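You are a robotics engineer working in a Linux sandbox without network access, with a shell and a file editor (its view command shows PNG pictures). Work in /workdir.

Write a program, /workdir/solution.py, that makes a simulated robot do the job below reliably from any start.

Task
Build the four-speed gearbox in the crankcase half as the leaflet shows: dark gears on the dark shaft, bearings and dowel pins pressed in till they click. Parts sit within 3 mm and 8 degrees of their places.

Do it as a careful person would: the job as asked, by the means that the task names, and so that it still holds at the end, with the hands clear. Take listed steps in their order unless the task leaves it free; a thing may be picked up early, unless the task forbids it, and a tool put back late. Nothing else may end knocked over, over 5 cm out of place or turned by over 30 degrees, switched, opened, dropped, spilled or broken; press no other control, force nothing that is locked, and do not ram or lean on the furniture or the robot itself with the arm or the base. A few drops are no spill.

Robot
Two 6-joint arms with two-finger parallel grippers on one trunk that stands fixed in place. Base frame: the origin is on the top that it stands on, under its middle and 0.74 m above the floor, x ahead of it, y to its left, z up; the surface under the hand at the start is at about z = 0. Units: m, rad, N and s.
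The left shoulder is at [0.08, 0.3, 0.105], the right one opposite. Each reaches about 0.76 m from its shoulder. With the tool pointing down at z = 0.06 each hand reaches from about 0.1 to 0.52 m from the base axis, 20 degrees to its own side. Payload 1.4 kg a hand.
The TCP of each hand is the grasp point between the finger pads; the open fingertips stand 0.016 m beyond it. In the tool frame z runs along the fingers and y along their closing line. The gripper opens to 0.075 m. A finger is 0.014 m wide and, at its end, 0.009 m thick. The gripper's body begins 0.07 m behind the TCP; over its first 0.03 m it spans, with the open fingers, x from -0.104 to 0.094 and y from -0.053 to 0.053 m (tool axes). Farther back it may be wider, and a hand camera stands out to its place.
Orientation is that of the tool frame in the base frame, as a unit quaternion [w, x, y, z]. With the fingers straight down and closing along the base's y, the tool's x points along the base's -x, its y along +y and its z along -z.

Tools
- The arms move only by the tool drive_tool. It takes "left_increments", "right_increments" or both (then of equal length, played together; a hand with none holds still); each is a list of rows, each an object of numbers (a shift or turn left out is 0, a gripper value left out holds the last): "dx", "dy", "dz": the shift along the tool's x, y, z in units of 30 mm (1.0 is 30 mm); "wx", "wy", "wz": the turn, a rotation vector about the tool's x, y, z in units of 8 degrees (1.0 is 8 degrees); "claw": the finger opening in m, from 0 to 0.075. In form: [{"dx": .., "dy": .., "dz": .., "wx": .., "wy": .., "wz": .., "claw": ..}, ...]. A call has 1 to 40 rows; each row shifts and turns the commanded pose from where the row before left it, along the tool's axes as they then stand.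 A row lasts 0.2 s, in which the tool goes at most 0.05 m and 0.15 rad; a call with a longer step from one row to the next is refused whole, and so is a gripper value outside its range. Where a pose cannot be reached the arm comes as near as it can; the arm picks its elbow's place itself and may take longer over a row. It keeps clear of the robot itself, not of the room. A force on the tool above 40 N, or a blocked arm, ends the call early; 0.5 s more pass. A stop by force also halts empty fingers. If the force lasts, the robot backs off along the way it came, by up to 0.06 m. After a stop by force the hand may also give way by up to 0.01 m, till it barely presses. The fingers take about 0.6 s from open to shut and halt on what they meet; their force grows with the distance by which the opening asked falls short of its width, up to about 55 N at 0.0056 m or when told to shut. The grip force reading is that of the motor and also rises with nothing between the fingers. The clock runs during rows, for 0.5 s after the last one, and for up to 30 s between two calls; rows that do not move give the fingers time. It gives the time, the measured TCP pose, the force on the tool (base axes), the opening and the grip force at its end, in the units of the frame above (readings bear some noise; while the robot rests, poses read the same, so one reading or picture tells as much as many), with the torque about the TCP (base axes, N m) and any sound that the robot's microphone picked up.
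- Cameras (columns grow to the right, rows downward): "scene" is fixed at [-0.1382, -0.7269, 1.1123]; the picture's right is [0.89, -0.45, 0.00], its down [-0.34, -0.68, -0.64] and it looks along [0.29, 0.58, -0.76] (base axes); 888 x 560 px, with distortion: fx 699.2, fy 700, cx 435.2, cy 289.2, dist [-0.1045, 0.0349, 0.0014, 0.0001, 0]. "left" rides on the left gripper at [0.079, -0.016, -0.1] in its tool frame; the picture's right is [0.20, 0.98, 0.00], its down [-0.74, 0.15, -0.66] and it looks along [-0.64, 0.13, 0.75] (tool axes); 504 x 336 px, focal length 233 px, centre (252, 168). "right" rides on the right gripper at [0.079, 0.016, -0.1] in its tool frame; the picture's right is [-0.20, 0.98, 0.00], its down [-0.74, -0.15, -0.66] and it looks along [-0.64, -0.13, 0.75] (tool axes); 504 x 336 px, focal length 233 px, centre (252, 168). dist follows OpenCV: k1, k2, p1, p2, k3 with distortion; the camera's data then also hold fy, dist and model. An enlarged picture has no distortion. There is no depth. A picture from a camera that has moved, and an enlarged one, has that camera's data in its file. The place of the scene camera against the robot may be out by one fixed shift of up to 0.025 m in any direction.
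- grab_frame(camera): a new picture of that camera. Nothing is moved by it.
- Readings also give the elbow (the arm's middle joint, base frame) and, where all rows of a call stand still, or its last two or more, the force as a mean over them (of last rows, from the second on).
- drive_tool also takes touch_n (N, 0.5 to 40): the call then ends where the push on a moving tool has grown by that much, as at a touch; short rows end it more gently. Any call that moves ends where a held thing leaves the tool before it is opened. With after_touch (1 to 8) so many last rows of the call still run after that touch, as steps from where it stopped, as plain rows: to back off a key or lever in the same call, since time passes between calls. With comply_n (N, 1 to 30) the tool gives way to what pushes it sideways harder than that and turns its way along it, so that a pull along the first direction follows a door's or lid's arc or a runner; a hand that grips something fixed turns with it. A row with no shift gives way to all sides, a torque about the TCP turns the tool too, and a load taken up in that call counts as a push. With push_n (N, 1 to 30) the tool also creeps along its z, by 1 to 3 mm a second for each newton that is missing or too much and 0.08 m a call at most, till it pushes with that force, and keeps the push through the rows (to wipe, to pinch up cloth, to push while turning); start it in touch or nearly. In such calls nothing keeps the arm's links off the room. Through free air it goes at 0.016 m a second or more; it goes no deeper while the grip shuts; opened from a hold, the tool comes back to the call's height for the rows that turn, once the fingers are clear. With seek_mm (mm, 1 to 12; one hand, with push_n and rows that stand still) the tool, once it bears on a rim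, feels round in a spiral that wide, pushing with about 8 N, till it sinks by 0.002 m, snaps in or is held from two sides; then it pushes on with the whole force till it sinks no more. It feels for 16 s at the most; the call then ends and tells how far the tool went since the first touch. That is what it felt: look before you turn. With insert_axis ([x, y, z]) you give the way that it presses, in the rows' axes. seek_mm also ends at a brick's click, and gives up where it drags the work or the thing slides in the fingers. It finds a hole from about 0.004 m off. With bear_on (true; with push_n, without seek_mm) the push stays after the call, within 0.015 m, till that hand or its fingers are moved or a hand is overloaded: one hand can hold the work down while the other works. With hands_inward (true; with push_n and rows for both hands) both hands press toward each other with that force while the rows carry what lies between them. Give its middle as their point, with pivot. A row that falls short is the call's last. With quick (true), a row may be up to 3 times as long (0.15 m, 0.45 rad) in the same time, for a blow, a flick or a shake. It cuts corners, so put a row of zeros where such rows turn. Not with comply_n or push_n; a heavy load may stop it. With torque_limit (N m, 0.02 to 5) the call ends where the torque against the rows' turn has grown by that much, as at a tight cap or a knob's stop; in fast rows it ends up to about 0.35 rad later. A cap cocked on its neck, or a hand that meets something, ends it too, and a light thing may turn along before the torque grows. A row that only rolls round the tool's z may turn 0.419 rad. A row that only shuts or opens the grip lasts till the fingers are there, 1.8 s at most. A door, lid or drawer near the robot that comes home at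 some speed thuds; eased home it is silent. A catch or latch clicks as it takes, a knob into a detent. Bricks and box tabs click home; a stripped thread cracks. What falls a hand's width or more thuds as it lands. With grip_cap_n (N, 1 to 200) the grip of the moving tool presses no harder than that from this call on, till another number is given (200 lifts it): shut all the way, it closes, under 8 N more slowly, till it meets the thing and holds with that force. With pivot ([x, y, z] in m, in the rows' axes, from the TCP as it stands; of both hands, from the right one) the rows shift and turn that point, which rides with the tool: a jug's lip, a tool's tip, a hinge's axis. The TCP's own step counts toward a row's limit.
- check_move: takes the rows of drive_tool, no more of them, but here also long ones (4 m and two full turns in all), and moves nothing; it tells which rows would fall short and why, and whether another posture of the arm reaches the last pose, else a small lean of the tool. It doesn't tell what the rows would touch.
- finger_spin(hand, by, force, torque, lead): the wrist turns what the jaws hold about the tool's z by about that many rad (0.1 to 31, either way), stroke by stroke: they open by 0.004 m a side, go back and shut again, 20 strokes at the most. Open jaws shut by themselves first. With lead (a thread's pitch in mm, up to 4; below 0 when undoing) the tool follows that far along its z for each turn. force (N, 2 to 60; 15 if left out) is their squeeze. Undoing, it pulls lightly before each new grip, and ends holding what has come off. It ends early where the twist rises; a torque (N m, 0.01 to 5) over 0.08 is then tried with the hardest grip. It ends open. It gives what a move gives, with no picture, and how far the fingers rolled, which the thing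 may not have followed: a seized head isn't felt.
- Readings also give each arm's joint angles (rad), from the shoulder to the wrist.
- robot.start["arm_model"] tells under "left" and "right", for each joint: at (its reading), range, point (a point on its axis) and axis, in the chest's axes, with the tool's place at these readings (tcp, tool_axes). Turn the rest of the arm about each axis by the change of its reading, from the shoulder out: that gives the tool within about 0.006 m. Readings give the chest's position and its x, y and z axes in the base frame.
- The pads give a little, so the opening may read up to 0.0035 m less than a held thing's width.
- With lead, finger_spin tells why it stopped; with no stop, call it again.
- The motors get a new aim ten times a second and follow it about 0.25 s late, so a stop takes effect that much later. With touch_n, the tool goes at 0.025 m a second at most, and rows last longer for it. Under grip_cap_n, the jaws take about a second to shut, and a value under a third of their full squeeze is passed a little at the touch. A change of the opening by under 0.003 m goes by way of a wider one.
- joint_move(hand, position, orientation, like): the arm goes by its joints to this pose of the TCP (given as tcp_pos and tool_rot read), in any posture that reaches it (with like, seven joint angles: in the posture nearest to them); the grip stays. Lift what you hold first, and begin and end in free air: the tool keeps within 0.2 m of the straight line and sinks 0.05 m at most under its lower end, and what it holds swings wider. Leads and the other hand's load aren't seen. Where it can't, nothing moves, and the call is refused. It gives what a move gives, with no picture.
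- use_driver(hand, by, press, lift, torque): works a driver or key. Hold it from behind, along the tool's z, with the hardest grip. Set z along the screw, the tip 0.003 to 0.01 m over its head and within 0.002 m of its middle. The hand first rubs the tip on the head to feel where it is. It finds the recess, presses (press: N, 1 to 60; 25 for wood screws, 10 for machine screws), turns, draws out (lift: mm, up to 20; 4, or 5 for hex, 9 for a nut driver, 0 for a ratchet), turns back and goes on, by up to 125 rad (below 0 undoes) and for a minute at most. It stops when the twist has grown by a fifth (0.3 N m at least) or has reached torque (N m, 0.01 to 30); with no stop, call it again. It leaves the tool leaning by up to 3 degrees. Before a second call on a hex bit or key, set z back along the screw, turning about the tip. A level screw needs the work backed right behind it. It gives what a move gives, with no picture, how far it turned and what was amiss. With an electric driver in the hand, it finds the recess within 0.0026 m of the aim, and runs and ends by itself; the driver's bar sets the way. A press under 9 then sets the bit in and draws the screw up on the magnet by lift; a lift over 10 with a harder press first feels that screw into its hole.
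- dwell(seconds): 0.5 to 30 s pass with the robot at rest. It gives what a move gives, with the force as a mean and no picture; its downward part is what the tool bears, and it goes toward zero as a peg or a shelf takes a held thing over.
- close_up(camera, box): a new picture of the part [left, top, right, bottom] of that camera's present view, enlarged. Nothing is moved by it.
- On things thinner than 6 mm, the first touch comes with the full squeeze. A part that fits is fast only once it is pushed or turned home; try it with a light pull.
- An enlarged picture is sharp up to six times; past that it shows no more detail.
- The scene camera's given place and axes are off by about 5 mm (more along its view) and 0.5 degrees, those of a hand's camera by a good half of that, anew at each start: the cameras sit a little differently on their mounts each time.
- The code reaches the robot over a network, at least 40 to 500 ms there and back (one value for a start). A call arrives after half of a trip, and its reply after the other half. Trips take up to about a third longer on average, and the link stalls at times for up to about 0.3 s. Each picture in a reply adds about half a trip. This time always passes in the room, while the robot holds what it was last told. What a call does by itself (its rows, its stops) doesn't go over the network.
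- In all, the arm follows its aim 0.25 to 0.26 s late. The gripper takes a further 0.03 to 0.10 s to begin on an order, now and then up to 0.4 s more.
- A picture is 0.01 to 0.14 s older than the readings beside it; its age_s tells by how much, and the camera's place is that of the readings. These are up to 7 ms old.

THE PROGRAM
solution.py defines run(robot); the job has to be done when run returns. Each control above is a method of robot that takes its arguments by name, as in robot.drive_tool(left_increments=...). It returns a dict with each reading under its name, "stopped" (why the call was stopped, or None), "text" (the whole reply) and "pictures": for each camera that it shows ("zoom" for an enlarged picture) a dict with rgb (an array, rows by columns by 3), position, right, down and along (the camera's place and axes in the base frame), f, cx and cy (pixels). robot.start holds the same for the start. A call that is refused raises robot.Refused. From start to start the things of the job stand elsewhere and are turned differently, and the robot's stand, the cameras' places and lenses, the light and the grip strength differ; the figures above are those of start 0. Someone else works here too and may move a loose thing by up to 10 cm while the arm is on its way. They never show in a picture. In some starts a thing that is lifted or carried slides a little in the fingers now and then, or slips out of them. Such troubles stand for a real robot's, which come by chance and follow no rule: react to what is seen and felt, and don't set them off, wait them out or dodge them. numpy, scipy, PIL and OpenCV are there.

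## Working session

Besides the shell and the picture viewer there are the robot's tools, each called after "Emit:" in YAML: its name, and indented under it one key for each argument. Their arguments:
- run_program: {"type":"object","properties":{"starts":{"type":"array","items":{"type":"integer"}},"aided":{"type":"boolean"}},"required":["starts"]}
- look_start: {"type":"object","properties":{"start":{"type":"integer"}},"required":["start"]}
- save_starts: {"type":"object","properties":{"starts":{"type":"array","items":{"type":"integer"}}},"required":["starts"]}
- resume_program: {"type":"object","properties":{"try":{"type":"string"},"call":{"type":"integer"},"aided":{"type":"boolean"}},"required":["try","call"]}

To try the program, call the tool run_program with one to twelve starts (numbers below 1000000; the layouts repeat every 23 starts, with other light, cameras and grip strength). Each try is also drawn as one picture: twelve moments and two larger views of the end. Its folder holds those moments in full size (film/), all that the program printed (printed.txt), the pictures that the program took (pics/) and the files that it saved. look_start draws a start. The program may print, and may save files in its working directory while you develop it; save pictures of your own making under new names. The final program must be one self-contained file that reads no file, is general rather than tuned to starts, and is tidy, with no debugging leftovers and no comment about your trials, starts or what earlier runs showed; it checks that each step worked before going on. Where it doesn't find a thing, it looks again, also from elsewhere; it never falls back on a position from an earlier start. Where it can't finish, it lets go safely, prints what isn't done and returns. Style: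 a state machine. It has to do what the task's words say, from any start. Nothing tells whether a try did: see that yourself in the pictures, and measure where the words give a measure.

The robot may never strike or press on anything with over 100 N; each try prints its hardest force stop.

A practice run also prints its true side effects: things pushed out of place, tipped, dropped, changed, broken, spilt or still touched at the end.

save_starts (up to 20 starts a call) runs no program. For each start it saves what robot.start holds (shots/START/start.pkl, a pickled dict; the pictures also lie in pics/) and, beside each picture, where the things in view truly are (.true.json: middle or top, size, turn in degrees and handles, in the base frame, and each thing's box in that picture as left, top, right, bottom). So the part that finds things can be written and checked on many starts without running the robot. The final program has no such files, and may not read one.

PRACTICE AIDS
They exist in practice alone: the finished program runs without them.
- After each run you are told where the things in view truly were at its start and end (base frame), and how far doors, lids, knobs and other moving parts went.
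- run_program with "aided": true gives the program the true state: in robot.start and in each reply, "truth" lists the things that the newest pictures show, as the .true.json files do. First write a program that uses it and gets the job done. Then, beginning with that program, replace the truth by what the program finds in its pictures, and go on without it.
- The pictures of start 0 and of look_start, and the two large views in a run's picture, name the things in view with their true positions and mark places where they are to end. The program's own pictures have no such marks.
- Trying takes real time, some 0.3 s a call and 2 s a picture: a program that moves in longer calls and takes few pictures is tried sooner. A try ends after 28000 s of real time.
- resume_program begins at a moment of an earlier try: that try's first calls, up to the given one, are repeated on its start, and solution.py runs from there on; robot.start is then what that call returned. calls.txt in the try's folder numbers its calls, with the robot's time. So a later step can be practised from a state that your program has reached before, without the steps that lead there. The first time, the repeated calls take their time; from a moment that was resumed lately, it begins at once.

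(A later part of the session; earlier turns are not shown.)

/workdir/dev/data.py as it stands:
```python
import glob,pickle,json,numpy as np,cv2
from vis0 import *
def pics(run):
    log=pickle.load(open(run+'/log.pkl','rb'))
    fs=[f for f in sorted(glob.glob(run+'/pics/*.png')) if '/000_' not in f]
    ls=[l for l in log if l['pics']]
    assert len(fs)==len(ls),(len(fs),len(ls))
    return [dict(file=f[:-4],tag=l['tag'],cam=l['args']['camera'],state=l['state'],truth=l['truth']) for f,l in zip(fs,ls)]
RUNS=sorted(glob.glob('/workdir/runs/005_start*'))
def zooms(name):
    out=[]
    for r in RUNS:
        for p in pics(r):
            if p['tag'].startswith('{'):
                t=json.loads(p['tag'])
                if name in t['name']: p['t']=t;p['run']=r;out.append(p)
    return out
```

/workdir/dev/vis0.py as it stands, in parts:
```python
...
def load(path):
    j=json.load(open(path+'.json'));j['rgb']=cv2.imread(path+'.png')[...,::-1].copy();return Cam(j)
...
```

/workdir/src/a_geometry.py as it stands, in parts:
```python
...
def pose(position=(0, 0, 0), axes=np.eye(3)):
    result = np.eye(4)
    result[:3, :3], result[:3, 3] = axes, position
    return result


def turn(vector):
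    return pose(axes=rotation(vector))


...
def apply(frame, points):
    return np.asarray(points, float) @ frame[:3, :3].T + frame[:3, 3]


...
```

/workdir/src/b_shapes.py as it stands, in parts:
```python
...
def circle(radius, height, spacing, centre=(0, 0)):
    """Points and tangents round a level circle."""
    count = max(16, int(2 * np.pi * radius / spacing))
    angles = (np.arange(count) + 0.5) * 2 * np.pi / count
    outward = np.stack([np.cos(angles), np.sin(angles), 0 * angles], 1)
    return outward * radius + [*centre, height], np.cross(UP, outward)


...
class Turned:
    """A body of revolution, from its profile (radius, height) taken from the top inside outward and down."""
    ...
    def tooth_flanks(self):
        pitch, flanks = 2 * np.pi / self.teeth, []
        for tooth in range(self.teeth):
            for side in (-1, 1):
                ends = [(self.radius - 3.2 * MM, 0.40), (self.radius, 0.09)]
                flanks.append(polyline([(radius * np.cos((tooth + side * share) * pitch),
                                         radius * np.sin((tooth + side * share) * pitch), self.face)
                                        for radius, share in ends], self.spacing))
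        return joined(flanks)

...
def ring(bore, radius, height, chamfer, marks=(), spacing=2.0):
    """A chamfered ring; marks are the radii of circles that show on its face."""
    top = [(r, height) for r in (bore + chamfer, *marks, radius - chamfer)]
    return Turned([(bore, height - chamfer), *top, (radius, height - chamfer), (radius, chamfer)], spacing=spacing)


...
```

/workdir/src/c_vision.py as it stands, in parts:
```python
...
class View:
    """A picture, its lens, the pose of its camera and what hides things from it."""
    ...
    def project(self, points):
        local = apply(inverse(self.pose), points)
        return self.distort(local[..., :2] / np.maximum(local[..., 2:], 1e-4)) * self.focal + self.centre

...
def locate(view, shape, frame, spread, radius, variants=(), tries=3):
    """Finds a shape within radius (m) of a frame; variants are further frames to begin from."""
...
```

View /workdir/start0/pics/000_scene.png

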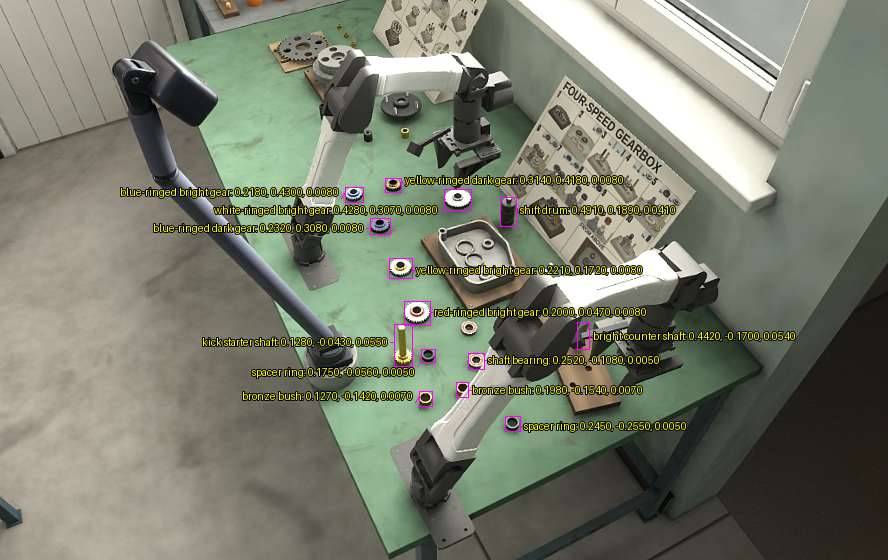

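View /workdir/dev/leaflet.png

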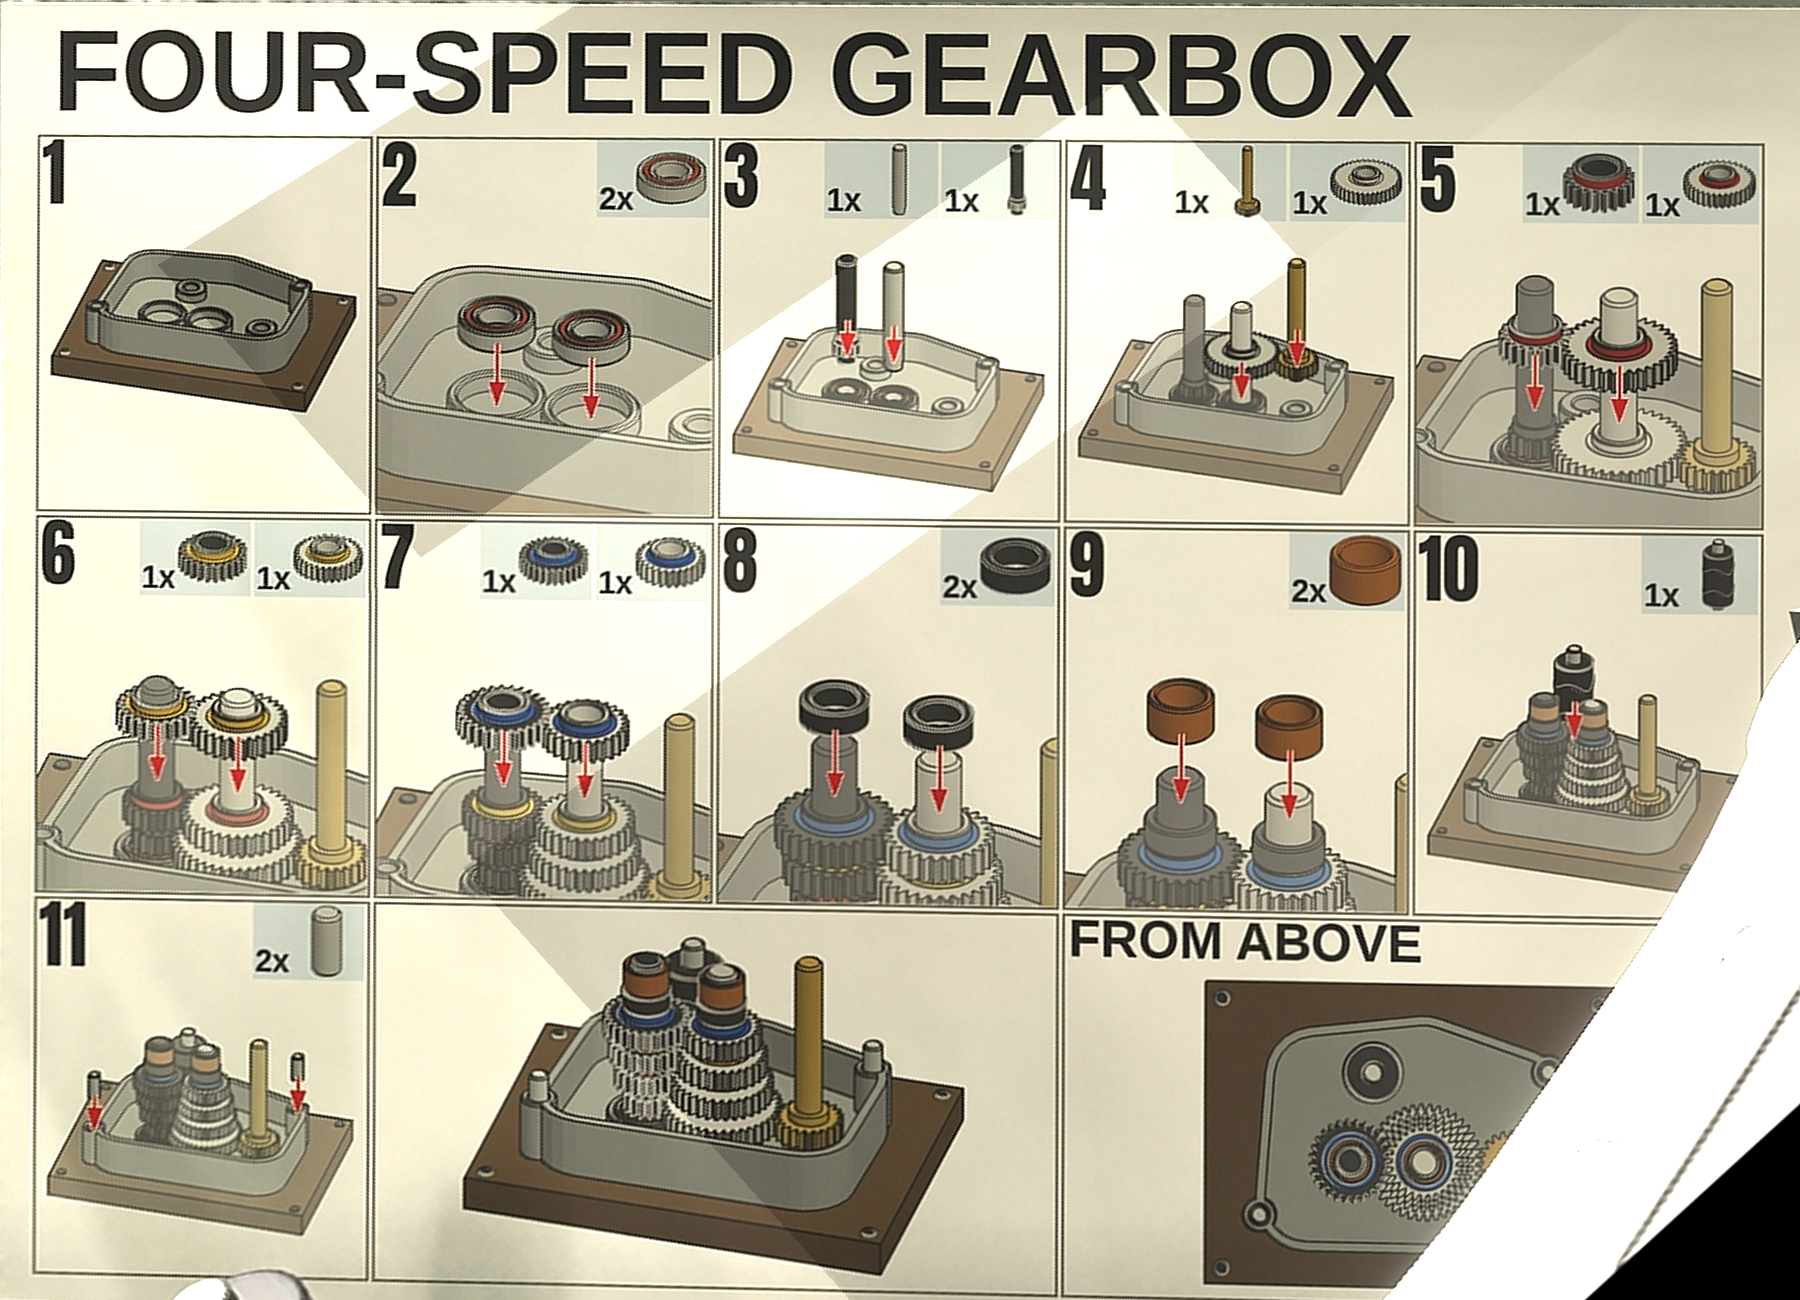

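```bash
cd /workdir && cat dev/e3.py dev/g8.py dev/g5.py dev/mont.py; python -c "
import json
for t in json.load(open('shots/0/pics/000_scene.true.json')) if isinstance(json.load(open('shots/0/pics/000_scene.true.json')),list) else [json.load(open('shots/0/pics/000_scene.true.json'))]: print(t)
" | cut -c1-3000; ls shots/0 shots/0/pics runs/005_start0
```

```text
import json
def run(robot):
    g=Rig(robot);t0=time.time();out=open('out.txt','w')
    known={}
    def note(r):
        for t in r.get('truth') or []: known[(t['name'],tuple(t['centre']))]=t
    note(robot.start)
    try:
        T=list(known.values());ms=[t for t in T if t['name']=='dark main shaft'][0]['centre']
        Cy=ms[1]+.18
        for k,(ql,qr) in enumerate([(-.5,-.6),(.45,.45)]):
            for h,q1 in (('left',ql),('right',qr)):
                q=ik(h,*g.cmd[h])
                if k==0:
                    p,R=g.cmd[h];g.line(h,p+[0,0,.03],step=.03,hold=0)
                g.goq(h,np.array([q1,-.3,1.1,1.5,np.pi/2,0]),hold=1)
            note(g.call('grab_frame',camera='scene',tag='scene'))
            for x in (.22,.5):
                for y in (-.28,0,.28):
                    note(g.zoom('scene',[x,Cy+y-.03,0],.17,tag='tile'))
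        g.goq('right',np.array([-.6,-.3,1.1,1.5,np.pi/2,0]),hold=1)
        g.goq('left',np.array([-.3,-.3,1.1,1.5,np.pi/2,0]),hold=1)
        seen={}
        for h in SIDE:
            s=SIDE[h]
            for az in ([-80,-45,-10,25] if h=='left' else [80,45,10,-25,-60]):
                for r,t in ((.2,0),(.38,8)):
                    p=np.array([.06,.3*s,.15])+Rz(np.radians(az))@[r,0,0]
                    if not -.4<p[1]-Cy<.4: continue
                    q=ik(h,p,toolR(az,t))
                    while (q>HI-.02).any(): t+=3;q=ik(h,p,toolR(az,t))
                    g.goq(h,q,hold=3)
                    rr=g.call('grab_frame',camera=h,tag='survey');note(rr);c=rr['pictures'][h]
                    for key,tt in list(known.items()):
                        if max(tt['size'])>.12 and 'crank' not in tt['name']: continue
                        d=np.array(tt['centre'])-c['position'];z=d@c['along'];u=252+c['f']*(d@c['right'])/z;v=168+c['f']*(d@c['down'])/z
                        if z>0 and np.linalg.norm(d)<.33 and 40<u<464 and 25<v<(215 if 215<u<290 else 125) and seen.get(key,0)<1:
                            seen[key]=seen.get(key,0)+1
                            g.zoom(h,tt['centre'],max(tt['size'])*.5+.018,tag=json.dumps(tt))
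            g.goq(h,np.array([-.3,-.3,1.1,1.5,np.pi/2,0]),hold=1)
        print(time.time()-t0)
    finally:
        for l in g.log:
            for p in l['pics'].values(): p.pop('rgb',None)
        g.save();json.dump(list(known.values()),open('known.json','w'))
from g3 import *
from mont import mont
from scipy.optimize import least_squares
log=pickle.load(open('runs/004_start0/log.pkl','rb'))
L=[l for l in log if l['tag']=='fingers'];names=['014_left','015_zoom','017_left','018_zoom','021_left','022_zoom','024_left','025_zoom']
def mount(g):
    R=np.array([[g*.202,.9794,0],[-.738,g*.1524,-.657],[-.6433,g*.1326,.754]]).T;U,_,V=np.linalg.svd(R);return pose([.079,-g*.0165,-.1005],U@V)
V={}
for n,l in zip(names,L):
    v=loadv('runs/004_start0/pics/'+n);v.pose=mount(1);v.w=l['state']['left_gripper_width']*500;V[n[:3]]=v;print(n,v.w)
obs=dict(apex=[('018',-1,409,203),('018',1,617,240),('025',-1,155,157),('025',1,848,282)],
kink=[('018',-1,326,358),('018',1,698,412),('025',-1,28,298),('025',1,975,462)],
pad=[('018',-1,425,209),('018',1,601,243),('025',-1,172,165),('025',1,832,286)],
base=[('017',-1,308,460),('017',1,667,475),('024',-1,139,436),('024',1,798,500)],
far=[('018',1,578,320),('025',1,801,352)],corner=[('017',-1,297,500),('024',-1,110,480)])
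def res(x):
    r=[]
    for i,k in enumerate(obs):
        p=x[1+3*i:4+3*i]
        for n,s,u,w in obs[k]: r+=list(V[n].project(np.array([p[0],s*(p[1]+V[n].w)+x[0],p[2]])*MM)-[u/2-.25,w/2-.25])
    return r
o=least_squares(res,np.zeros(1+3*len(obs)));print(o.x[0],o.cost,dict(zip(obs,o.x[1:].reshape(-1,3))))
def fing(p,eye,w):
    C=[]
    for s in (-1,1):
        def line(*pts): C.append(polyline(np.array([(x,s*(y+w),z) for x,y,z in pts])*MM,.0012))
        line((p['xa'],p['y0'],14),(p['xa'],p['y1'],p['z1']),(p['xa'],p['y2'],-45))
        line((p['xt'],1,p['zt']),(p['xt'],2.4,p['zt']))
        if s*eye[1]<w*MM-.002:
            line((3,0,p['zp']),(-5,0,p['zp']));line((p['xf'],0,12),(p['xg'],p['yg'],-25))
        if abs(eye[1]-s*w*MM)>.002: line((p['xi'],0,14),(p['xi'],p['yi'],-35))
    return join(C)
class VV(View): pass
par=dict(xa=5.5,y0=2.9,y1=7.5,z1=-14,y2=20,xt=4.5,zt=15.3,zp=14.8,xf=-9.5,xg=-46,yg=1,xi=5,yi=1)
vs=[V[k] for k in ['017','018','021','022','024','025']]
for i,v in enumerate(vs): v.pose=pose([0,0,i*1e-9])@v.pose
def model(p,eye): return fing(p,eye,vs[int(round((eye[2]+.1005)/1e-9))].w)
Fs,par=ba(vs,[np.eye(4)]*len(vs),model,par,[k for k in par if k not in('xt',)],[6,6,5,4,3,3,2,2,1.5,1.2,1.2,1.2],[1e-11]*6,psig=3)
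mont([draw(v,np.eye(4),model(par,v.eye)[0],2) for v in (vs[1],vs[4])],2,'dev/a.png')
class Fg:
    middle=np.zeros(3);grain=.0005
    def __init__(s,w): s.w=w
    def edges(s,eye): return fing(par,eye,s.w)
T=[]
for i in range(12):
    s=pickle.load(open(f'shots/{i}/start.pkl','rb'))
    for h,g in (('left',1),('right',-1)):
        v=View(s['pictures'][h]);v.pose=mount(g)
        f=locate(v,Fg(s[h+'_gripper_width']*500),np.eye(4),[.004]*3+[.005]*3,.008);T.append(twist_between(np.eye(4),f.frame)*1000);print(i,h,T[-1],round(f.quality,2))
print(np.median(T,0),np.std(T,0))
from g3 import *
from mont import mont
F,p0,poses=pickle.load(open('dev/ba2.pkl','rb'));views=[]
for k,P in zip(['028','030','033','035','041','043','046','048','051','053','scene'],poses):
    v=loadv('runs/002_start0/pics/006_zoom' if k=='scene' else f'runs/004_start0/pics/{k}_zoom');v.pose=P;views.append(v)
def X(a,b,c,d):
    a,b,c,d=map(np.array,(a,b,c,d));t=np.linalg.solve(np.c_[b-a,c-d],c-a)[0];return a+t*(b-a)
p=p0;Ls=[((p['a0'],62),(p['a1'],-48)),((-22,p['b0']),(35,p['b1'])),((p['c0'],-55),(p['c1'],-9)),((p['d0'],7),(p['d1'],57)),((45,p['e0']),(-18,p['e1']))]
par=dict(Ay=40.5,Ky=-46.5,Kx=0,Dx=47.9,Dy=27.86,P1x=-29.7,P1y=88.7,P2x=49.4,P2y=-66.5,zs=31.5,zk=31.5,zd=31.5,zr=47.45,so=20,si=16.3,ko=13,ki=6.3,do=12.3,di=6.3,po=9.3,pi=5.2,t=4.8,c=.7)
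for i in range(5):
    par[f'x{i}'],par[f'y{i}']=X(*Ls[i],*Ls[(i+1)%5]);par[f'r{i}']=28
print(par)
def model(p,eye):
    L=[]
    for x,y,z,ro,ri in [(0,p['Ay'],p['zs'],'so','si'),(0,0,p['zs'],'so','si'),(p['Kx'],p['Ky'],p['zk'],'ko','ki'),(p['Dx'],p['Dy'],p['zd'],'do','di'),(p['P1x'],p['P1y'],p['zr'],'po','pi'),(p['P2x'],p['P2y'],p['zr'],'po','pi')]:
        o=np.array([x,y,z-3])*MM;P,T=ring(p[ri],p[ro],3,p['c']).edges(eye-o);k=P[:,2]>.0015;L.append((P[k]+o,T[k]))
    for ins in (0,p['t']):
        O=rounded([(p[f'x{i}'],p[f'y{i}'],p[f'r{i}']) for i in range(5)],ins);O=np.c_[O,np.full(len(O),p['zr'])]*MM
        L.append(polyline(np.vstack([O,O[:1]]),.003))
    return join(L)
F,par=ba(views,F,model,par,[k for k in par if k not in('Ay','zr')],[2,2,2,2,1.5,1.5,1.2,1.2,1.2,1,1,1,1,1],[.01]*3+[.05]*3)
pickle.dump((F,par,[v.pose for v in views]),open('dev/ba3.pkl','wb'))
v=views[-1];v.pose=inverse(F[-1])@v.pose;F[-1]=np.eye(4)
mont([draw(views[i],F[i],model(par,apply(inverse(F[i]),views[i].eye))[0],2) for i in (7,4)],2,'dev/a.png')
def tri(obs):
    A=np.zeros((3,3));b=np.zeros(3)
    for i,uv in obs:
        e=apply(inverse(F[i]),views[i].eye);d=unit(apply(inverse(F[i]),views[i].on_plane(uv,0))-e);M=np.eye(3)-np.outer(d,d);A+=M;b+=M@e
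    return np.linalg.solve(A,b)*1000
print('screw', tri([(10,(421,490)),(5,(1018-1008,1045-1008))]),tri([(10,(421,490)),(2,(1030-1008,866-672))]),tri([(10,(421,490)),(8,(537-504,1525-1344))]))
print('screw2',tri([(3,(1846-1512,987-672)),(4,(522-504,1168-1008))]))
import sys,cv2,numpy as np
def mont(files,cols,out,scale=1.0,label=True):
    ims=[]
    for f in files:
        im=cv2.imread(f) if isinstance(f,str) else f
        if ims: im=cv2.resize(im,ims[0].shape[1::-1],interpolation=cv2.INTER_AREA)
        elif scale!=1: im=cv2.resize(im,None,fx=scale,fy=scale,interpolation=cv2.INTER_AREA if scale<1 else cv2.INTER_CUBIC)
        if label and isinstance(f,str): cv2.putText(im,f.split('/')[-1][:-4],(3,12),0,.45,(0,255,255),1)
        ims.append(im)
    while len(ims)%cols: ims.append(np.zeros_like(ims[0]))
    cv2.imwrite(out,np.vstack([np.hstack(ims[i:i+cols]) for i in range(0,len(ims),cols)]))
if __name__=='__main__': mont(sys.argv[4:],int(sys.argv[2]),sys.argv[1],float(sys.argv[3]))
{'time_s': 0.0, 'things': [{'name': 'dark main shaft', 'centre': [0.454, -0.117, 0.054], 'size': [0.02, 0.02, 0.096], 'yaw': -103.0, 'tilt': 0, 'foot_top_z': [0.006, 0.102]}, {'name': 'bright counter shaft', 'centre': [0.442, -0.17, 0.054], 'size': [0.017, 0.017, 0.096], 'yaw': -103.0, 'tilt': 0, 'foot_top_z': [0.006, 0.102], 'box': [577, 322, 589, 349]}, {'name': 'shift drum', 'centre': [0.491, 0.189, 0.041], 'size': [0.032, 0.032, 0.081], 'yaw': 25.0, 'tilt': 0, 'foot_top_z': [0.0, 0.081], 'box': [500, 197, 516, 226]}, {'name': 'kick starter shaft', 'centre': [0.128, -0.043, 0.055], 'size': [0.032, 0.032, 0.109], 'yaw': -97.0, 'tilt': 0, 'foot_top_z': [0.0, 0.109], 'box': [394, 324, 412, 366]}, {'name': 'white-ringed bright gear', 'centre': [0.428, 0.307, 0.008], 'size': [0.059, 0.059, 0.015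], 'yaw': 132.0, 'tilt': 0, 'foot_top_z': [0.0, 0.015], 'box': [444, 189, 471, 210]}, {'name': 'red-ringed bright gear', 'centre': [0.2, 0.047, 0.008], 'size': [0.05, 0.05, 0.015], 'yaw': -175.0, 'tilt': 0, 'foot_top_z': [0.0, 0.015], 'box': [404, 301, 430, 325]}, {'name': 'red-ringed dark gear', 'centre': [0.488, 0.405, 0.008], 'size': [0.029, 0.029, 0.015], 'yaw': -76.0, 'tilt': 0, 'foot_top_z': [0.0, 0.015]}, {'name': 'yellow-ringed bright gear', 'centre': [0.221, 0.172, 0.008], 'size': [0.044, 0.044, 0.015], 'yaw': -97.0, 'tilt': 0, 'foot_top_z': [0.0, 0.015], 'box': [389, 258, 412, 278]}, {'name': 'yellow-ringed dark gear', 'centre': [0.314, 0.418, 0.008], 'size': [0.035, 0.035, 0.015], 'yaw': 12.0, 'tilt': 0, 'foot_top_z': [0.0, 0.015], 'box': [385, 178, 401, 192]}, {'name': 'blue-ringed bright gear', 'centre': [0.218, 0.43, 0.008], 'size': [0.038, 0.038, 0.015], 'yaw': -145.0, 'tilt': 0, 'foot_top_z': [0.0, 0.015], 'box': [345, 187, 363, 202]}, {'name': 'blue-ringed dark gear', 'centre': [0.232, 0.308, 0.008], 'size': [0.041, 0.041, 0.015], 'yaw': -35.0, 'tilt': 0, 'foot_top_z': [0.0, 0.015], 'box': [370, 218, 390, 234]}, {'name': 'spacer ring', 'centre': [0.245, -0.255, 0.005], 'size': [0.026, 0.026, 0.01], 'yaw': 31.0, 'tilt': 0, 'foot_top_z': [0.0, 0.01], 'box': [505, 416, 520, 431]}, {'name': 'bronze bush', 'centre': [0.127, -0.142, 0.007], 'size': [0.024, 0.024, 0.014], 'yaw': 177.0, 'tilt': 0, 'foot_top_z': [0.0, 0.014], 'box': [419, 391, 432, 406]}, {'name': 'spacer ring', 'centre': [0.175, -0.056, 0.005], 'size': [0.026, 0.026, 0.01], 'yaw': 90.0, 'tilt': 0, 'foot_top_z': [0.0, 0.01], 'box': [421, 349, 435, 362]}, {'name': 'bronze bush', 'centre': [0.198, -0.154, 0.007], 'size': [0.024, 0.024, 0.014], 'yaw': -169.0, 'tilt': 0, 'foot_top_z': [0.0, 0.014], 'box':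 [456, 382, 468, 397]}, {'name': 'shaft bearing', 'centre': [0.252, -0.108, 0.005], 'size': [0.032, 0.032, 0.009], 'yaw': -18.0, 'tilt': 0, 'foot_top_z': [0.0, 0.009], 'box': [468, 353, 484, 369]}]}
runs/005_start0:
calls.txt
film
film.png
known.json
log.pkl
out.txt
pics
printed.txt
solution.py

shots/0:
pics
start.pkl

shots/0/pics:
000_left.json
000_left.png
000_left.true.json
000_right.json
000_right.png
000_right.true.json
000_scene.json
000_scene.png
000_scene.true.json
```

```bash
cd /workdir && cat dev/g6.py dev/g7.py | head -80; python - <<'E'
import json,glob,pickle
for r in sorted(glob.glob('runs/005_start*')):
    K=json.load(open(r+'/known.json'))
    print(r)
    for t in K:
        if max(t['size'])>.12: print('   ',t['name'],t['centre'],t['size'],t['yaw'],t['tilt'])
E
cat runs/005_start0/printed.txt | head -40 | cut -c1-1500
```

```text
from g3 import *
from mont import mont
from data import zooms
import sys,time
def gear(N,p):
    c=p['c'];tip=.75*N+p['add']
    prof=[(p['b'],15-c),(p['b']+c,15),(p['h']-c,15),(p['h'],15-c),(p['h'],p['f'])]
    if N>20: prof+=[(p['m'],p['f'])]
    return Turned(prof+[(tip,p['f']),(tip,0)],teeth=N,face=p['f'])
def rod(r,top,c): return [(0,top),(r-c,top),(r,top-c)]
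M={'gear':(dict(b=8.9,h=12.2,c=.6,f=10,m=15.5,add=1.5),['b','h','c','f','m']),
'bearing':(dict(b=7.5,c=.8,m1=10.2,m2=13.6,H=9),['b','c','m1','m2','H']),
'spacer':(dict(b=8.9,c=.8,H=10),['b','c','H']),
'bronze':(dict(b=8.9,c=.8,H=14),['b','c','H']),
'dowel':(dict(c=1,r=4.9),['c','r']),
'drum':(dict(r=6,c=1,c2=1,z1=69,z0=9,R=16),['r','c','c2','z1','z0','R']),
'kick':(dict(r=7,c=1.5,rh=10,zh=24,f=19,H=109),['r','c','rh','zh','f','H']),
'counter':(dict(r=8.5,c=1.5,z0=9),['r','c']),
'main':(dict(r=8.5,c=1.5,f=20,rh=10,zh=24),['r','c','f','rh','zh'])}
def shape(k,p,N=0):
    if k=='gear': return gear(N,p)
    if k=='bearing': return ring(p['b'],16,p['H'],p['c'],(p['m1'],p['m2']))
    if k=='spacer': return ring(p['b'],13,p['H'],p['c'])
    if k=='bronze': return ring(p['b'],12,p['H'],p['c'])
    if k=='dowel': return Turned(rod(p['r'],22,p['c'])+[(p['r'],p['c'])],spacing=1)
    if k=='drum': return Turned(rod(p['r'],81,p['c'])+[(p['r'],p['z1']),(p['R']-p['c2'],p['z1']),(p['R'],p['z1']-p['c2']),(p['R'],p['z0'])])
    if k=='kick': return Turned(rod(p['r'],p['H'],p['c'])+[(p['r'],p['zh']),(p['rh'],p['zh']),(p['rh'],p['f']),(18,p['f']),(18,p['f']-10)],teeth=22,face=p['f'])
    if k=='counter': return Turned(rod(p['r'],96,p['c'])+[(p['r'],p['z0'])])
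    if k=='main': return Turned(rod(p['r'],96,p['c'])+[(p['r'],p['zh']),(p['rh'],p['zh']),(p['rh'],p['f']),(12,p['f']),(12,p['f']-10)],teeth=14,face=p['f'])
NT={'white-ringed bright':40,'red-ringed bright':34,'red-ringed dark':20,'yellow-ringed bright':30,'yellow-ringed dark':24,'blue-ringed bright':26,'blue-ringed dark':28}
if __name__=='__main__':
  ims=[]
  for k,nm,N in [('gear',n,N) for n,N in NT.items()]+[(k,k+' shaft' if k in('main','counter') else k,0) for k in M if k!='gear']:
    par,free=M[k];S=shape(k,par,N);vs=[];Fs=[];qs=[];t0=time.time()
    for z in zooms(nm):
        v=loadv(z['file']);t=z['t'];F=pose([*t['centre'][:2],t['foot_top_z'][0]])
        var=[F@turn([0,0,2*np.pi/S.teeth*i/4]) for i in (1,2,3)] if S.teeth else []
        f=locate(v,S,F,[.015,.015,.008,.06,.06,1],.03,var,4);qs.append(f.quality)
        if f.quality>.35 and f.count>.6*len(S.edges(v.eye-F[:3,3])[0]): vs.append(v);Fs.append(f.frame)
    print(nm,np.array(qs),round((time.time()-t0)/len(qs),2))
    if not vs: continue
    Fs,p=ba(vs,Fs,lambda p,e:shape(k,p,N).edges(e),par,free,[4,3,3,2,2,1.5,1.2,1.2,1.2],[.015,.015,.008,.06,.06,1],psig=1.5)
    v,F=vs[0],Fs[0];im=draw(v,F,shape(k,p,N).edges(apply(inverse(F),v.eye))[0],2);c=(v.project(apply(F,S.middle))*2).astype(int)
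    im=cv2.copyMakeBorder(im,300,300,300,300,0);ims.append(im[c[1]+300-240:c[1]+300+240,c[0]+300-240:c[0]+300+240])
  mont(ims,4,'dev/a.png')
from g3 import *
from g6 import NT
from data import zooms
class G(Turned):
    def tooth_flanks(self):
        pitch, flanks = 2 * np.pi / self.teeth, [];p=self.p
        for tooth in range(self.teeth):
            for side in (-1, 1):
                ends = [(self.radius - 3.0 * MM, p['w0']), (self.radius, p['w1'])]
                flanks.append(polyline([(radius * np.cos((tooth + side * share) * pitch),radius * np.sin((tooth + side * share) * pitch), self.face) for radius, share in ends], self.spacing))
        return joined(flanks)
def gear(N,p):
    c=p['c'];tip=.75*N+1.5;G.p=p
    prof=[(p['b'],15-c),(p['b']+c,15),(p['h']-c,15),(p['s'],p['zs']),(p['s'],p['f'])]
    if N>20: prof+=[(p['m'],p['f'])]
    return G(prof+[(tip,p['f']),(tip,0)],teeth=N,face=p['f'])
for nm,N in NT.items():
    par=dict(b=8.8,h=12.2,s=12.4,zs=14,c=.8,f=10,m=15.2,w0=.38,w1=.09);S=gear(N,par);vs=[];Fs=[]
    for z in zooms(nm):
        v=loadv(z['file']);t=z['t'];F=pose([*t['centre'][:2],0])
        f=locate(v,S,F,[.015,.015,.008,.06,.06,1],.03,[F@turn([0,0,2*np.pi/S.teeth*i/4]) for i in (1,2,3)],4)
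        if f.quality>.5: vs.append(v);Fs.append(f.frame)
    ba(vs,Fs,lambda p,e:gear(N,p).edges(e),par,['h','s','zs','c','m','w0','w1'],[2,2,1.5,1.2,1.2,1.2,1.2],[.015,.015,.008,.06,.06,1],psig=1)
runs/005_start0
    shaft holder [0.424, -0.194, 0.008] [0.22, 0.09, 0.015] -103.0 0
runs/005_start10
runs/005_start11
runs/005_start2
runs/005_start4
runs/005_start9
    shaft holder [0.43, -0.137, 0.008] [0.22, 0.09, 0.015] -89.0 0
127.79661393165588
```

```bash
cd /workdir && sed -i 's/ends = \[(self.radius - 3.2 \* MM, 0.40), (self.radius, 0.09)\]/ends = [(self.radius - 3.0 * MM, 0.34), (self.radius, 0.10)]/' src/b_shapes.py && cat > src/d_parts.py <<'E'
# ---------------------------------------------------------------- the kit (sizes in mm)

def gear(teeth):
    tip = 0.75 * teeth + 1.5
    collar = [(15.2, 10)] if tip > 19 else []
    return Turned([(8.8, 14.24), (9.56, 15), (11.74, 15), (12.45, 13.9), (12.45, 10), *collar, (tip, 10), (tip, 0)],
                  teeth, face=10)


def rod(radius, top, chamfer):
    return [(0, top), (radius - chamfer, top), (radius, top - chamfer)]


def pinion(radius, hub, teeth):
    tip = 0.75 * teeth + 1.5
    return [(radius, 24), (hub, 24), (hub, 19), (tip, 19), (tip, 9)]


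SHAPES = {
    "bearing": ring(7.7, 16, 9, 0.8, marks=(10.0, 13.7)),
    "main shaft": Turned(rod(8.5, 96, 1.4) + pinion(8.5, 10, 14), 14, face=19),
    "counter shaft": Turned(rod(8.5, 96, 1.4) + [(8.5, 9)]),
    "kick shaft": Turned(rod(7, 109, 1.3) + pinion(7, 10.4, 22), 22, face=19),
    "white gear": gear(40),
    "red bright gear": gear(34),
    "red dark gear": gear(20),
    "yellow bright gear": gear(30),
    "yellow dark gear": gear(24),
    "blue bright gear": gear(26),
    "blue dark gear": gear(28),
    "spacer": ring(8.8, 13, 10, 0.8),
    "bush": ring(8.8, 12, 14, 0.8),
    "drum": Turned(rod(6, 81, 1.1) + [(6, 69), (15, 69), (16, 68), (16, 9)]),
    "dowel": Turned(rod(5, 22, 1.2) + [(5, 1.2)], spacing=1.0),
}
E
cat > dev/common.py <<'E'
import sys,pickle,json,glob,time
sys.path.insert(0,'/workdir/dev')
for _f in sorted(glob.glob('/workdir/src/*.py')): exec(compile(open(_f).read(),_f,'exec'))
np.set_printoptions(precision=2,suppress=True,linewidth=170)
from mont import mont
def loadp(path):
    j=json.load(open(path+'.json'));j['rgb']=cv2.imread(path+'.png')[...,::-1].copy();return j
def loadv(path): return View(loadp(path))
def draw(v,F,P,up=1,col=(255,0,255),im=None):
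    if im is None: im=cv2.resize(np.clip(v.rgb[...,::-1],0,255).astype(np.uint8),None,fx=up,fy=up,interpolation=cv2.INTER_CUBIC)
    for u in (v.project(apply(F,P))+.5)*up-.5:
        if abs(u).max()<5000: cv2.circle(im,(int(u[0]*8),int(u[1]*8)),6,col,-1,cv2.LINE_AA,3)
    return im
TRUE={'shaft bearing':'bearing','dark main shaft':'main shaft','bright counter shaft':'counter shaft','kick starter shaft':'kick shaft','white-ringed bright gear':'white gear',
'red-ringed bright gear':'red bright gear','red-ringed dark gear':'red dark gear','yellow-ringed bright gear':'yellow bright gear','yellow-ringed dark gear':'yellow dark gear',
'blue-ringed bright gear':'blue bright gear','blue-ringed dark gear':'blue dark gear','spacer ring':'spacer','bronze bush':'bush','shift drum':'drum','dowel pin':'dowel'}
E
cat > dev/k1.py <<'E'
from common import *
import data
out=[]
for r in data.RUNS:
    for p in data.pics(r):
        if not p['tag'].startswith('{'): continue
        t=json.loads(p['tag'])
        if t['name'] not in TRUE: continue
        S=SHAPES[TRUE[t['name']]];v=loadv(p['file']);F=pose([*t['centre'][:2],t['foot_top_z'][0]])
        var=[F@turn([0,0,2*np.pi/S.teeth*i/4]) for i in (1,2,3)] if S.teeth else []
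        f=locate(v,S,F,[.015,.015,.015,.06,.06,1],.03,var,4)
        if f.quality>.45:
            out.append(dict(run=r,hand=p['cam'],state=p['state'],cam=v.pose,fit=f.frame,info=f.information,q=f.quality,true=F,name=t['name'],file=p['file']))
pickle.dump(out,open('dev/obs.pkl','wb'));print(len(out))
for o in out:
    s=o['state'];h=o['hand']
    print(o['run'][-7:],h[0],o['name'][:16].ljust(16),np.array(s[h+'_joint angles']),(o['fit'][:3,3]-o['true'][:3,3])*1000,np.degrees(o['fit'][:2,2]),round(o['q'],2))
E
cd dev && python k1.py 2>&1 | tail -1; cd .. && python dev/k1.py | head -70
```

```text
FileNotFoundError: [Errno 2] No such file or directory: 'dev/obs.pkl'
76
_start0 l kick starter sha [ 1.396 -0.108  0.     1.806  1.429  1.569 -0.005] [ 3.2824  6.5867 -1.345 ] [ 1.0924 -1.4797] 0.72
_start0 l yellow-ringed br [ 1.396 -0.108  0.     1.806  1.429  1.569 -0.005] [3.315  7.4714 0.762 ] [ 0.9507 -0.8286] 0.93
_start0 l bronze bush      [1.405 0.471 0.    1.119 1.412 1.566 0.01 ] [4.9376 6.5883 2.9235] [ 0.9495 -0.6348] 0.84
_start0 l spacer ring      [1.405 0.471 0.    1.119 1.412 1.566 0.01 ] [4.5712 7.5501 3.1253] [ 0.8667 -0.5056] 0.83
_start0 l bronze bush      [1.405 0.471 0.    1.119 1.412 1.566 0.01 ] [5.2607 6.6155 1.7284] [ 0.8908 -0.7638] 0.85
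_start0 l shaft bearing    [1.405 0.471 0.    1.119 1.412 1.566 0.01 ] [4.168  7.3679 1.7122] [ 0.9548 -0.5953] 0.82
_start0 l shaft bearing    [1.405 0.471 0.    1.119 1.412 1.566 0.01 ] [4.2833 7.2706 1.9075] [ 0.8395 -0.561 ] 0.89
_start0 l red-ringed brigh [ 0.791 -0.093  0.     1.812  1.419  1.573  0.002] [-0.5829  6.5471 -0.6998] [ 1.5513 -0.8545] 0.73
_start0 l yellow-ringed da [ 0.178 -0.093  0.     1.812  1.419  1.58   0.007] [-3.6998  3.0282 -2.1326] [ 2.0165 -0.0721] 0.87
_start0 l blue-ringed brig [ 0.178 -0.093  0.     1.812  1.419  1.58   0.007] [-4.0902  3.0631  1.1734] [ 1.8142 -0.0113] 0.9
_start0 l blue-ringed dark [ 0.178 -0.093  0.     1.812  1.419  1.58   0.007] [-3.7376  2.8178  0.2653] [ 1.7309 -0.149 ] 0.86
_start0 l white-ringed bri [0.182 0.473 0.    1.129 1.408 1.578 0.009] [-1.826   3.6273 -1.8978] [ 1.5635 -0.1468] 0.91
_start0 l red-ringed dark  [0.182 0.473 0.    1.129 1.408 1.578 0.009] [-2.4487  3.8817 -3.0412] [1.8384 0.0379] 0.86
_start0 r spacer ring      [ 0.794 -0.091  0.     1.836  1.401  1.571  0.003] [12.0033 15.063   6.6243] [-3.6514 -1.7175] 0.78
_start0 r bright counter s [ 0.785  0.471  0.     1.133  1.386  1.574 -0.009] [13.7827 20.2665 10.071 ] [-2.4439 -2.9425] 0.86
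_start0 r dark main shaft  [ 0.169  0.466  0.     1.147  1.379  1.576 -0.012] [6.624  3.036  3.3164] [-3.5566  2.0912] 0.82
_start0 r dowel pin        [ 0.169  0.466  0.     1.147  1.379  1.576 -0.012] [10.3489  5.4446 18.267 ] [-2.1502  1.3681] 0.75
start10 l yellow-ringed br [1.401 0.478 0.    1.108 1.422 1.571 0.007] [13.4513  8.3496  0.4787] [-0.8403 -2.0447] 0.78
start10 l yellow-ringed da [1.401 0.478 0.    1.108 1.422 1.571 0.007] [11.4699  8.3809  2.7006] [-0.7207 -1.4819] 0.79
start10 l white-ringed bri [0.784 0.501 0.    1.096 1.417 1.573 0.005] [ 4.989   8.0859 -2.8731] [ 0.3691 -2.1376] 0.84
start10 r red-ringed dark  [ 0.782  0.476  0.     1.11   1.407  1.574 -0.009] [-0.9918 16.3289 -0.336 ] [-1.6604 -2.1855] 0.84
start10 r shift drum       [ 0.178 -0.091  0.     1.812  1.428  1.576 -0.009] [ 4.8955 -0.1741 -2.557 ] [-2.7065 -0.8788] 0.68
start10 r spacer ring      [ 0.178 -0.091  0.     1.812  1.428  1.576 -0.009] [ 4.4236  2.9348 -1.2255] [-2.2412 -0.6805] 0.76
start10 r shaft bearing    [ 0.178 -0.091  0.     1.812  1.428  1.576 -0.009] [ 4.6538  3.7965 -0.5398] [-1.8412 -0.8056] 0.77
start10 r spacer ring      [-0.428 -0.084  0.     1.808  1.429  1.58  -0.003] [ 4.3184 -8.8125 -1.581 ] [-2.0398  0.8792] 0.76
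start10 r dark main shaft  [-0.429  0.48   0.     1.107  1.407  1.578  0.005] [  7.6894 -11.7688   2.4979] [-1.2695  0.3598] 0.78
start10 r bright counter s [-0.429  0.48   0.     1.107  1.407  1.578  0.005] [  6.8213 -12.6564   3.3445] [-1.7087  0.1299] 0.84
start10 r kick starter sha [-0.429  0.48   0.     1.107  1.407  1.578  0.005] [  7.2765 -11.3984   5.1533] [-0.6117  1.2449] 0.77
start11 l yellow-ringed da [1.396 0.471 0.    1.108 1.422 1.566 0.003] [ 1.0155 -4.7512  6.5228] [0.3268 0.5341] 0.75
start11 l white-ringed bri [0.789 0.476 0.    1.108 1.419 1.574 0.002] [ 3.3737 -4.4621  0.4644] [-0.3373  0.7388] 0.87
start11 l blue-ringed brig [0.789 0.476 0.    1.108 1.419 1.574 0.002] [ 8.3848 -8.0768  2.4513] [-0.1685  0.2262] 0.8
start11 r red-ringed dark  [ 0.176 -0.091  0.     1.813  1.419  1.574 -0.007] [ 0.5447  1.3845 -3.402 ] [-0.3749 -0.5866] 0.72
start11 r red-ringed brigh [ 0.175  0.471  0.     1.121  1.412  1.573 -0.005] [ 4.3081  0.4931 -4.1765] [-0.4875 -0.5865] 0.89
start11 r yellow-ringed br [ 0.175  0.471  0.     1.121  1.412  1.573 -0.005] [ 2.947   0.4571 -2.8481] [-0.5694 -0.4744] 0.91
start11 r dark main shaft  [-0.435  0.483  0.     1.101  1.415  1.58  -0.003] [ 2.9073 -3.6466 -5.5572] [ 1.1839 -1.123 ] 0.75
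start11 r bronze bush      [-0.435  0.483  0.     1.101  1.415  1.58  -0.003] [ 2.4628 -4.078  -3.1004] [-0.5319  0.4667] 0.81
start11 r shaft bearing    [-1.038 -0.073  0.     1.798  1.424  1.581  0.002] [-1.0238 -1.9985 -0.1171] [0.138  0.7919] 0.71
start11 r kick starter sha [-1.044  0.485  0.     1.1    1.421  1.581 -0.002] [-0.4778 -3.385   2.5078] [0.1305 0.971 ] 0.68
start11 r spacer ring      [-1.044  0.485  0.     1.1    1.421  1.581 -0.002] [-2.6094 -6.5374 -0.2363] [0.2116 1.2077] 0.72
start11 r bronze bush      [-1.044  0.485  0.     1.1    1.421  1.581 -0.002] [-1.0726 -4.2251 -0.8486] [-0.0307  1.2559] 0.83
_start2 l white-ringed bri [1.398 0.476 0.    1.11  1.415 1.564 0.009] [-17.0857 -16.4931   1.4121] [2.6689 3.5567] 0.87
_start2 l yellow-ringed da [0.778 0.473 0.    1.112 1.407 1.569 0.002] [ -4.0716 -16.5778   8.8858] [0.4796 3.6773] 0.78
_start2 r shaft bearing    [ 0.785 -0.093  0.     1.813  1.41   1.58  -0.002] [  6.1203 -32.2067  -7.4385] [ 1.055  -0.1611] 0.54
_start2 r yellow-ringed br [0.791 0.485 0.    1.089 1.438 1.574 0.007] [  1.9092 -30.2555  -3.9179] [4.4192 4.73  ] 0.93
_start2 r spacer ring      [ 0.182 -0.099  0.     1.817  1.412  1.585  0.012] [-17.1619  -9.9417   3.7038] [6.6183 1.7438] 0.86
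_start2 r bronze bush      [ 0.182 -0.099  0.     1.817  1.412  1.585  0.012] [-12.5615 -14.8499   1.7918] [ 3.708  -1.3272] 0.48
_start2 r dark main shaft  [-0.44   0.49   0.     1.098  1.426  1.58  -0.005] [-10.4305  20.0228 -14.0926] [ 3.0139 -1.1995] 0.65
_start2 r bright counter s [-0.44   0.49   0.     1.098  1.426  1.58  -0.005] [-11.2513  18.6583  -5.9569] [2.38   1.0039] 0.75
_start4 l shaft bearing    [ 1.388 -0.12   0.     1.815  1.431  1.562  0.009] [ -7.0082 -15.7236  -1.6533] [1.5595 1.8117] 0.83
_start4 l shift drum       [1.389 0.473 0.    1.115 1.415 1.564 0.005] [ -8.2346 -13.6744   7.275 ] [1.1203 2.2037] 0.76
_start4 l yellow-ringed da [1.389 0.473 0.    1.115 1.415 1.564 0.005] [ -6.8878 -17.9773   2.4498] [1.5359 2.1402] 0.86
_start4 l red-ringed brigh [ 0.796 -0.098  0.     1.822  1.421  1.569  0.002] [  0.7609 -10.311   -2.4014] [0.4154 1.9311] 0.92
_start4 l dark main shaft  [0.791 0.466 0.    1.124 1.407 1.569 0.002] [ -1.6274 -13.8575   4.2318] [1.6321 1.2046] 0.76
_start4 l yellow-ringed br [ 0.185 -0.094  0.     1.812  1.426  1.576  0.002] [ 6.5023 -4.7266 -2.8709] [-0.5145  1.4007] 0.92
_start4 l blue-ringed dark [0.182 0.468 0.    1.115 1.412 1.574 0.002] [ 9.1595 -2.4748 -3.0741] [-0.4928  1.2198] 0.9
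_start4 l red-ringed dark  [-0.431 -0.098  0.     1.812  1.429  1.58  -0.002] [ 4.6267 -0.1474  1.9743] [-0.9114  0.3395] 0.84
_start4 l blue-ringed brig [-0.431  0.476  0.     1.108  1.415  1.578  0.   ] [5.2876 3.0447 0.9548] [-1.2054 -0.1748] 0.9
_start4 r spacer ring      [1.403 0.457 0.    1.161 1.388 1.567 0.007] [-5.3662 -5.7698 -0.3369] [2.2268 0.4072] 0.88
_start4 r spacer ring      [ 0.78  -0.101  0.     1.838  1.401  1.574 -0.005] [-4.7612 -0.8428  0.0756] [ 2.262 -0.011] 0.88
_start4 r shaft bearing    [ 0.78  -0.101  0.     1.838  1.401  1.574 -0.005] [-2.0643 -5.2409 -3.2771] [ 2.322  -0.0339] 0.86
_start4 r bronze bush      [0.791 0.469 0.    1.141 1.396 1.573 0.005] [-6.4715 -2.7642 -3.9795] [ 2.1482 -0.5965] 0.86
_start4 r bright counter s [0.18  0.482 0.    1.114 1.407 1.576 0.01 ] [ 4.9098  0.4983 -2.6305] [ 2.1662 -0.8213] 0.82
_start4 r kick starter sha [0.18  0.482 0.    1.114 1.407 1.576 0.01 ] [ 0.8511 -3.9715 -5.9001] [ 1.569  -1.1762] 0.76
_start9 l shaft bearing    [ 1.393 -0.117  0.     1.819  1.428  1.567 -0.007] [3.6361 9.2229 1.3301] [ 0.972  -0.4802] 0.68
_start9 l shift drum       [1.401 0.482 0.    1.105 1.421 1.566 0.007] [7.2835 6.0079 0.6554] [1.3458 0.0537] 0.73
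_start9 l bronze bush      [1.401 0.482 0.    1.105 1.421 1.566 0.007] [ 3.6213 10.7076  1.3033] [0.9625 0.1632] 0.79
_start9 l white-ringed bri [ 0.794 -0.084  0.     1.806  1.419  1.573 -0.002] [-8.084  10.5948 -0.511 ] [ 1.1505 -0.026 ] 0.81
_start9 l dark main shaft  [0.792 0.468 0.    1.119 1.421 1.571 0.009] [ 7.0339  9.2507 -5.3799] [ 3.7314 -1.2816] 0.68
_start9 l blue-ringed dark [ 0.182 -0.082  0.     1.803  1.419  1.578  0.01 ] [-10.3617   3.5647  -1.147 ] [1.4037 0.4472] 0.85
```

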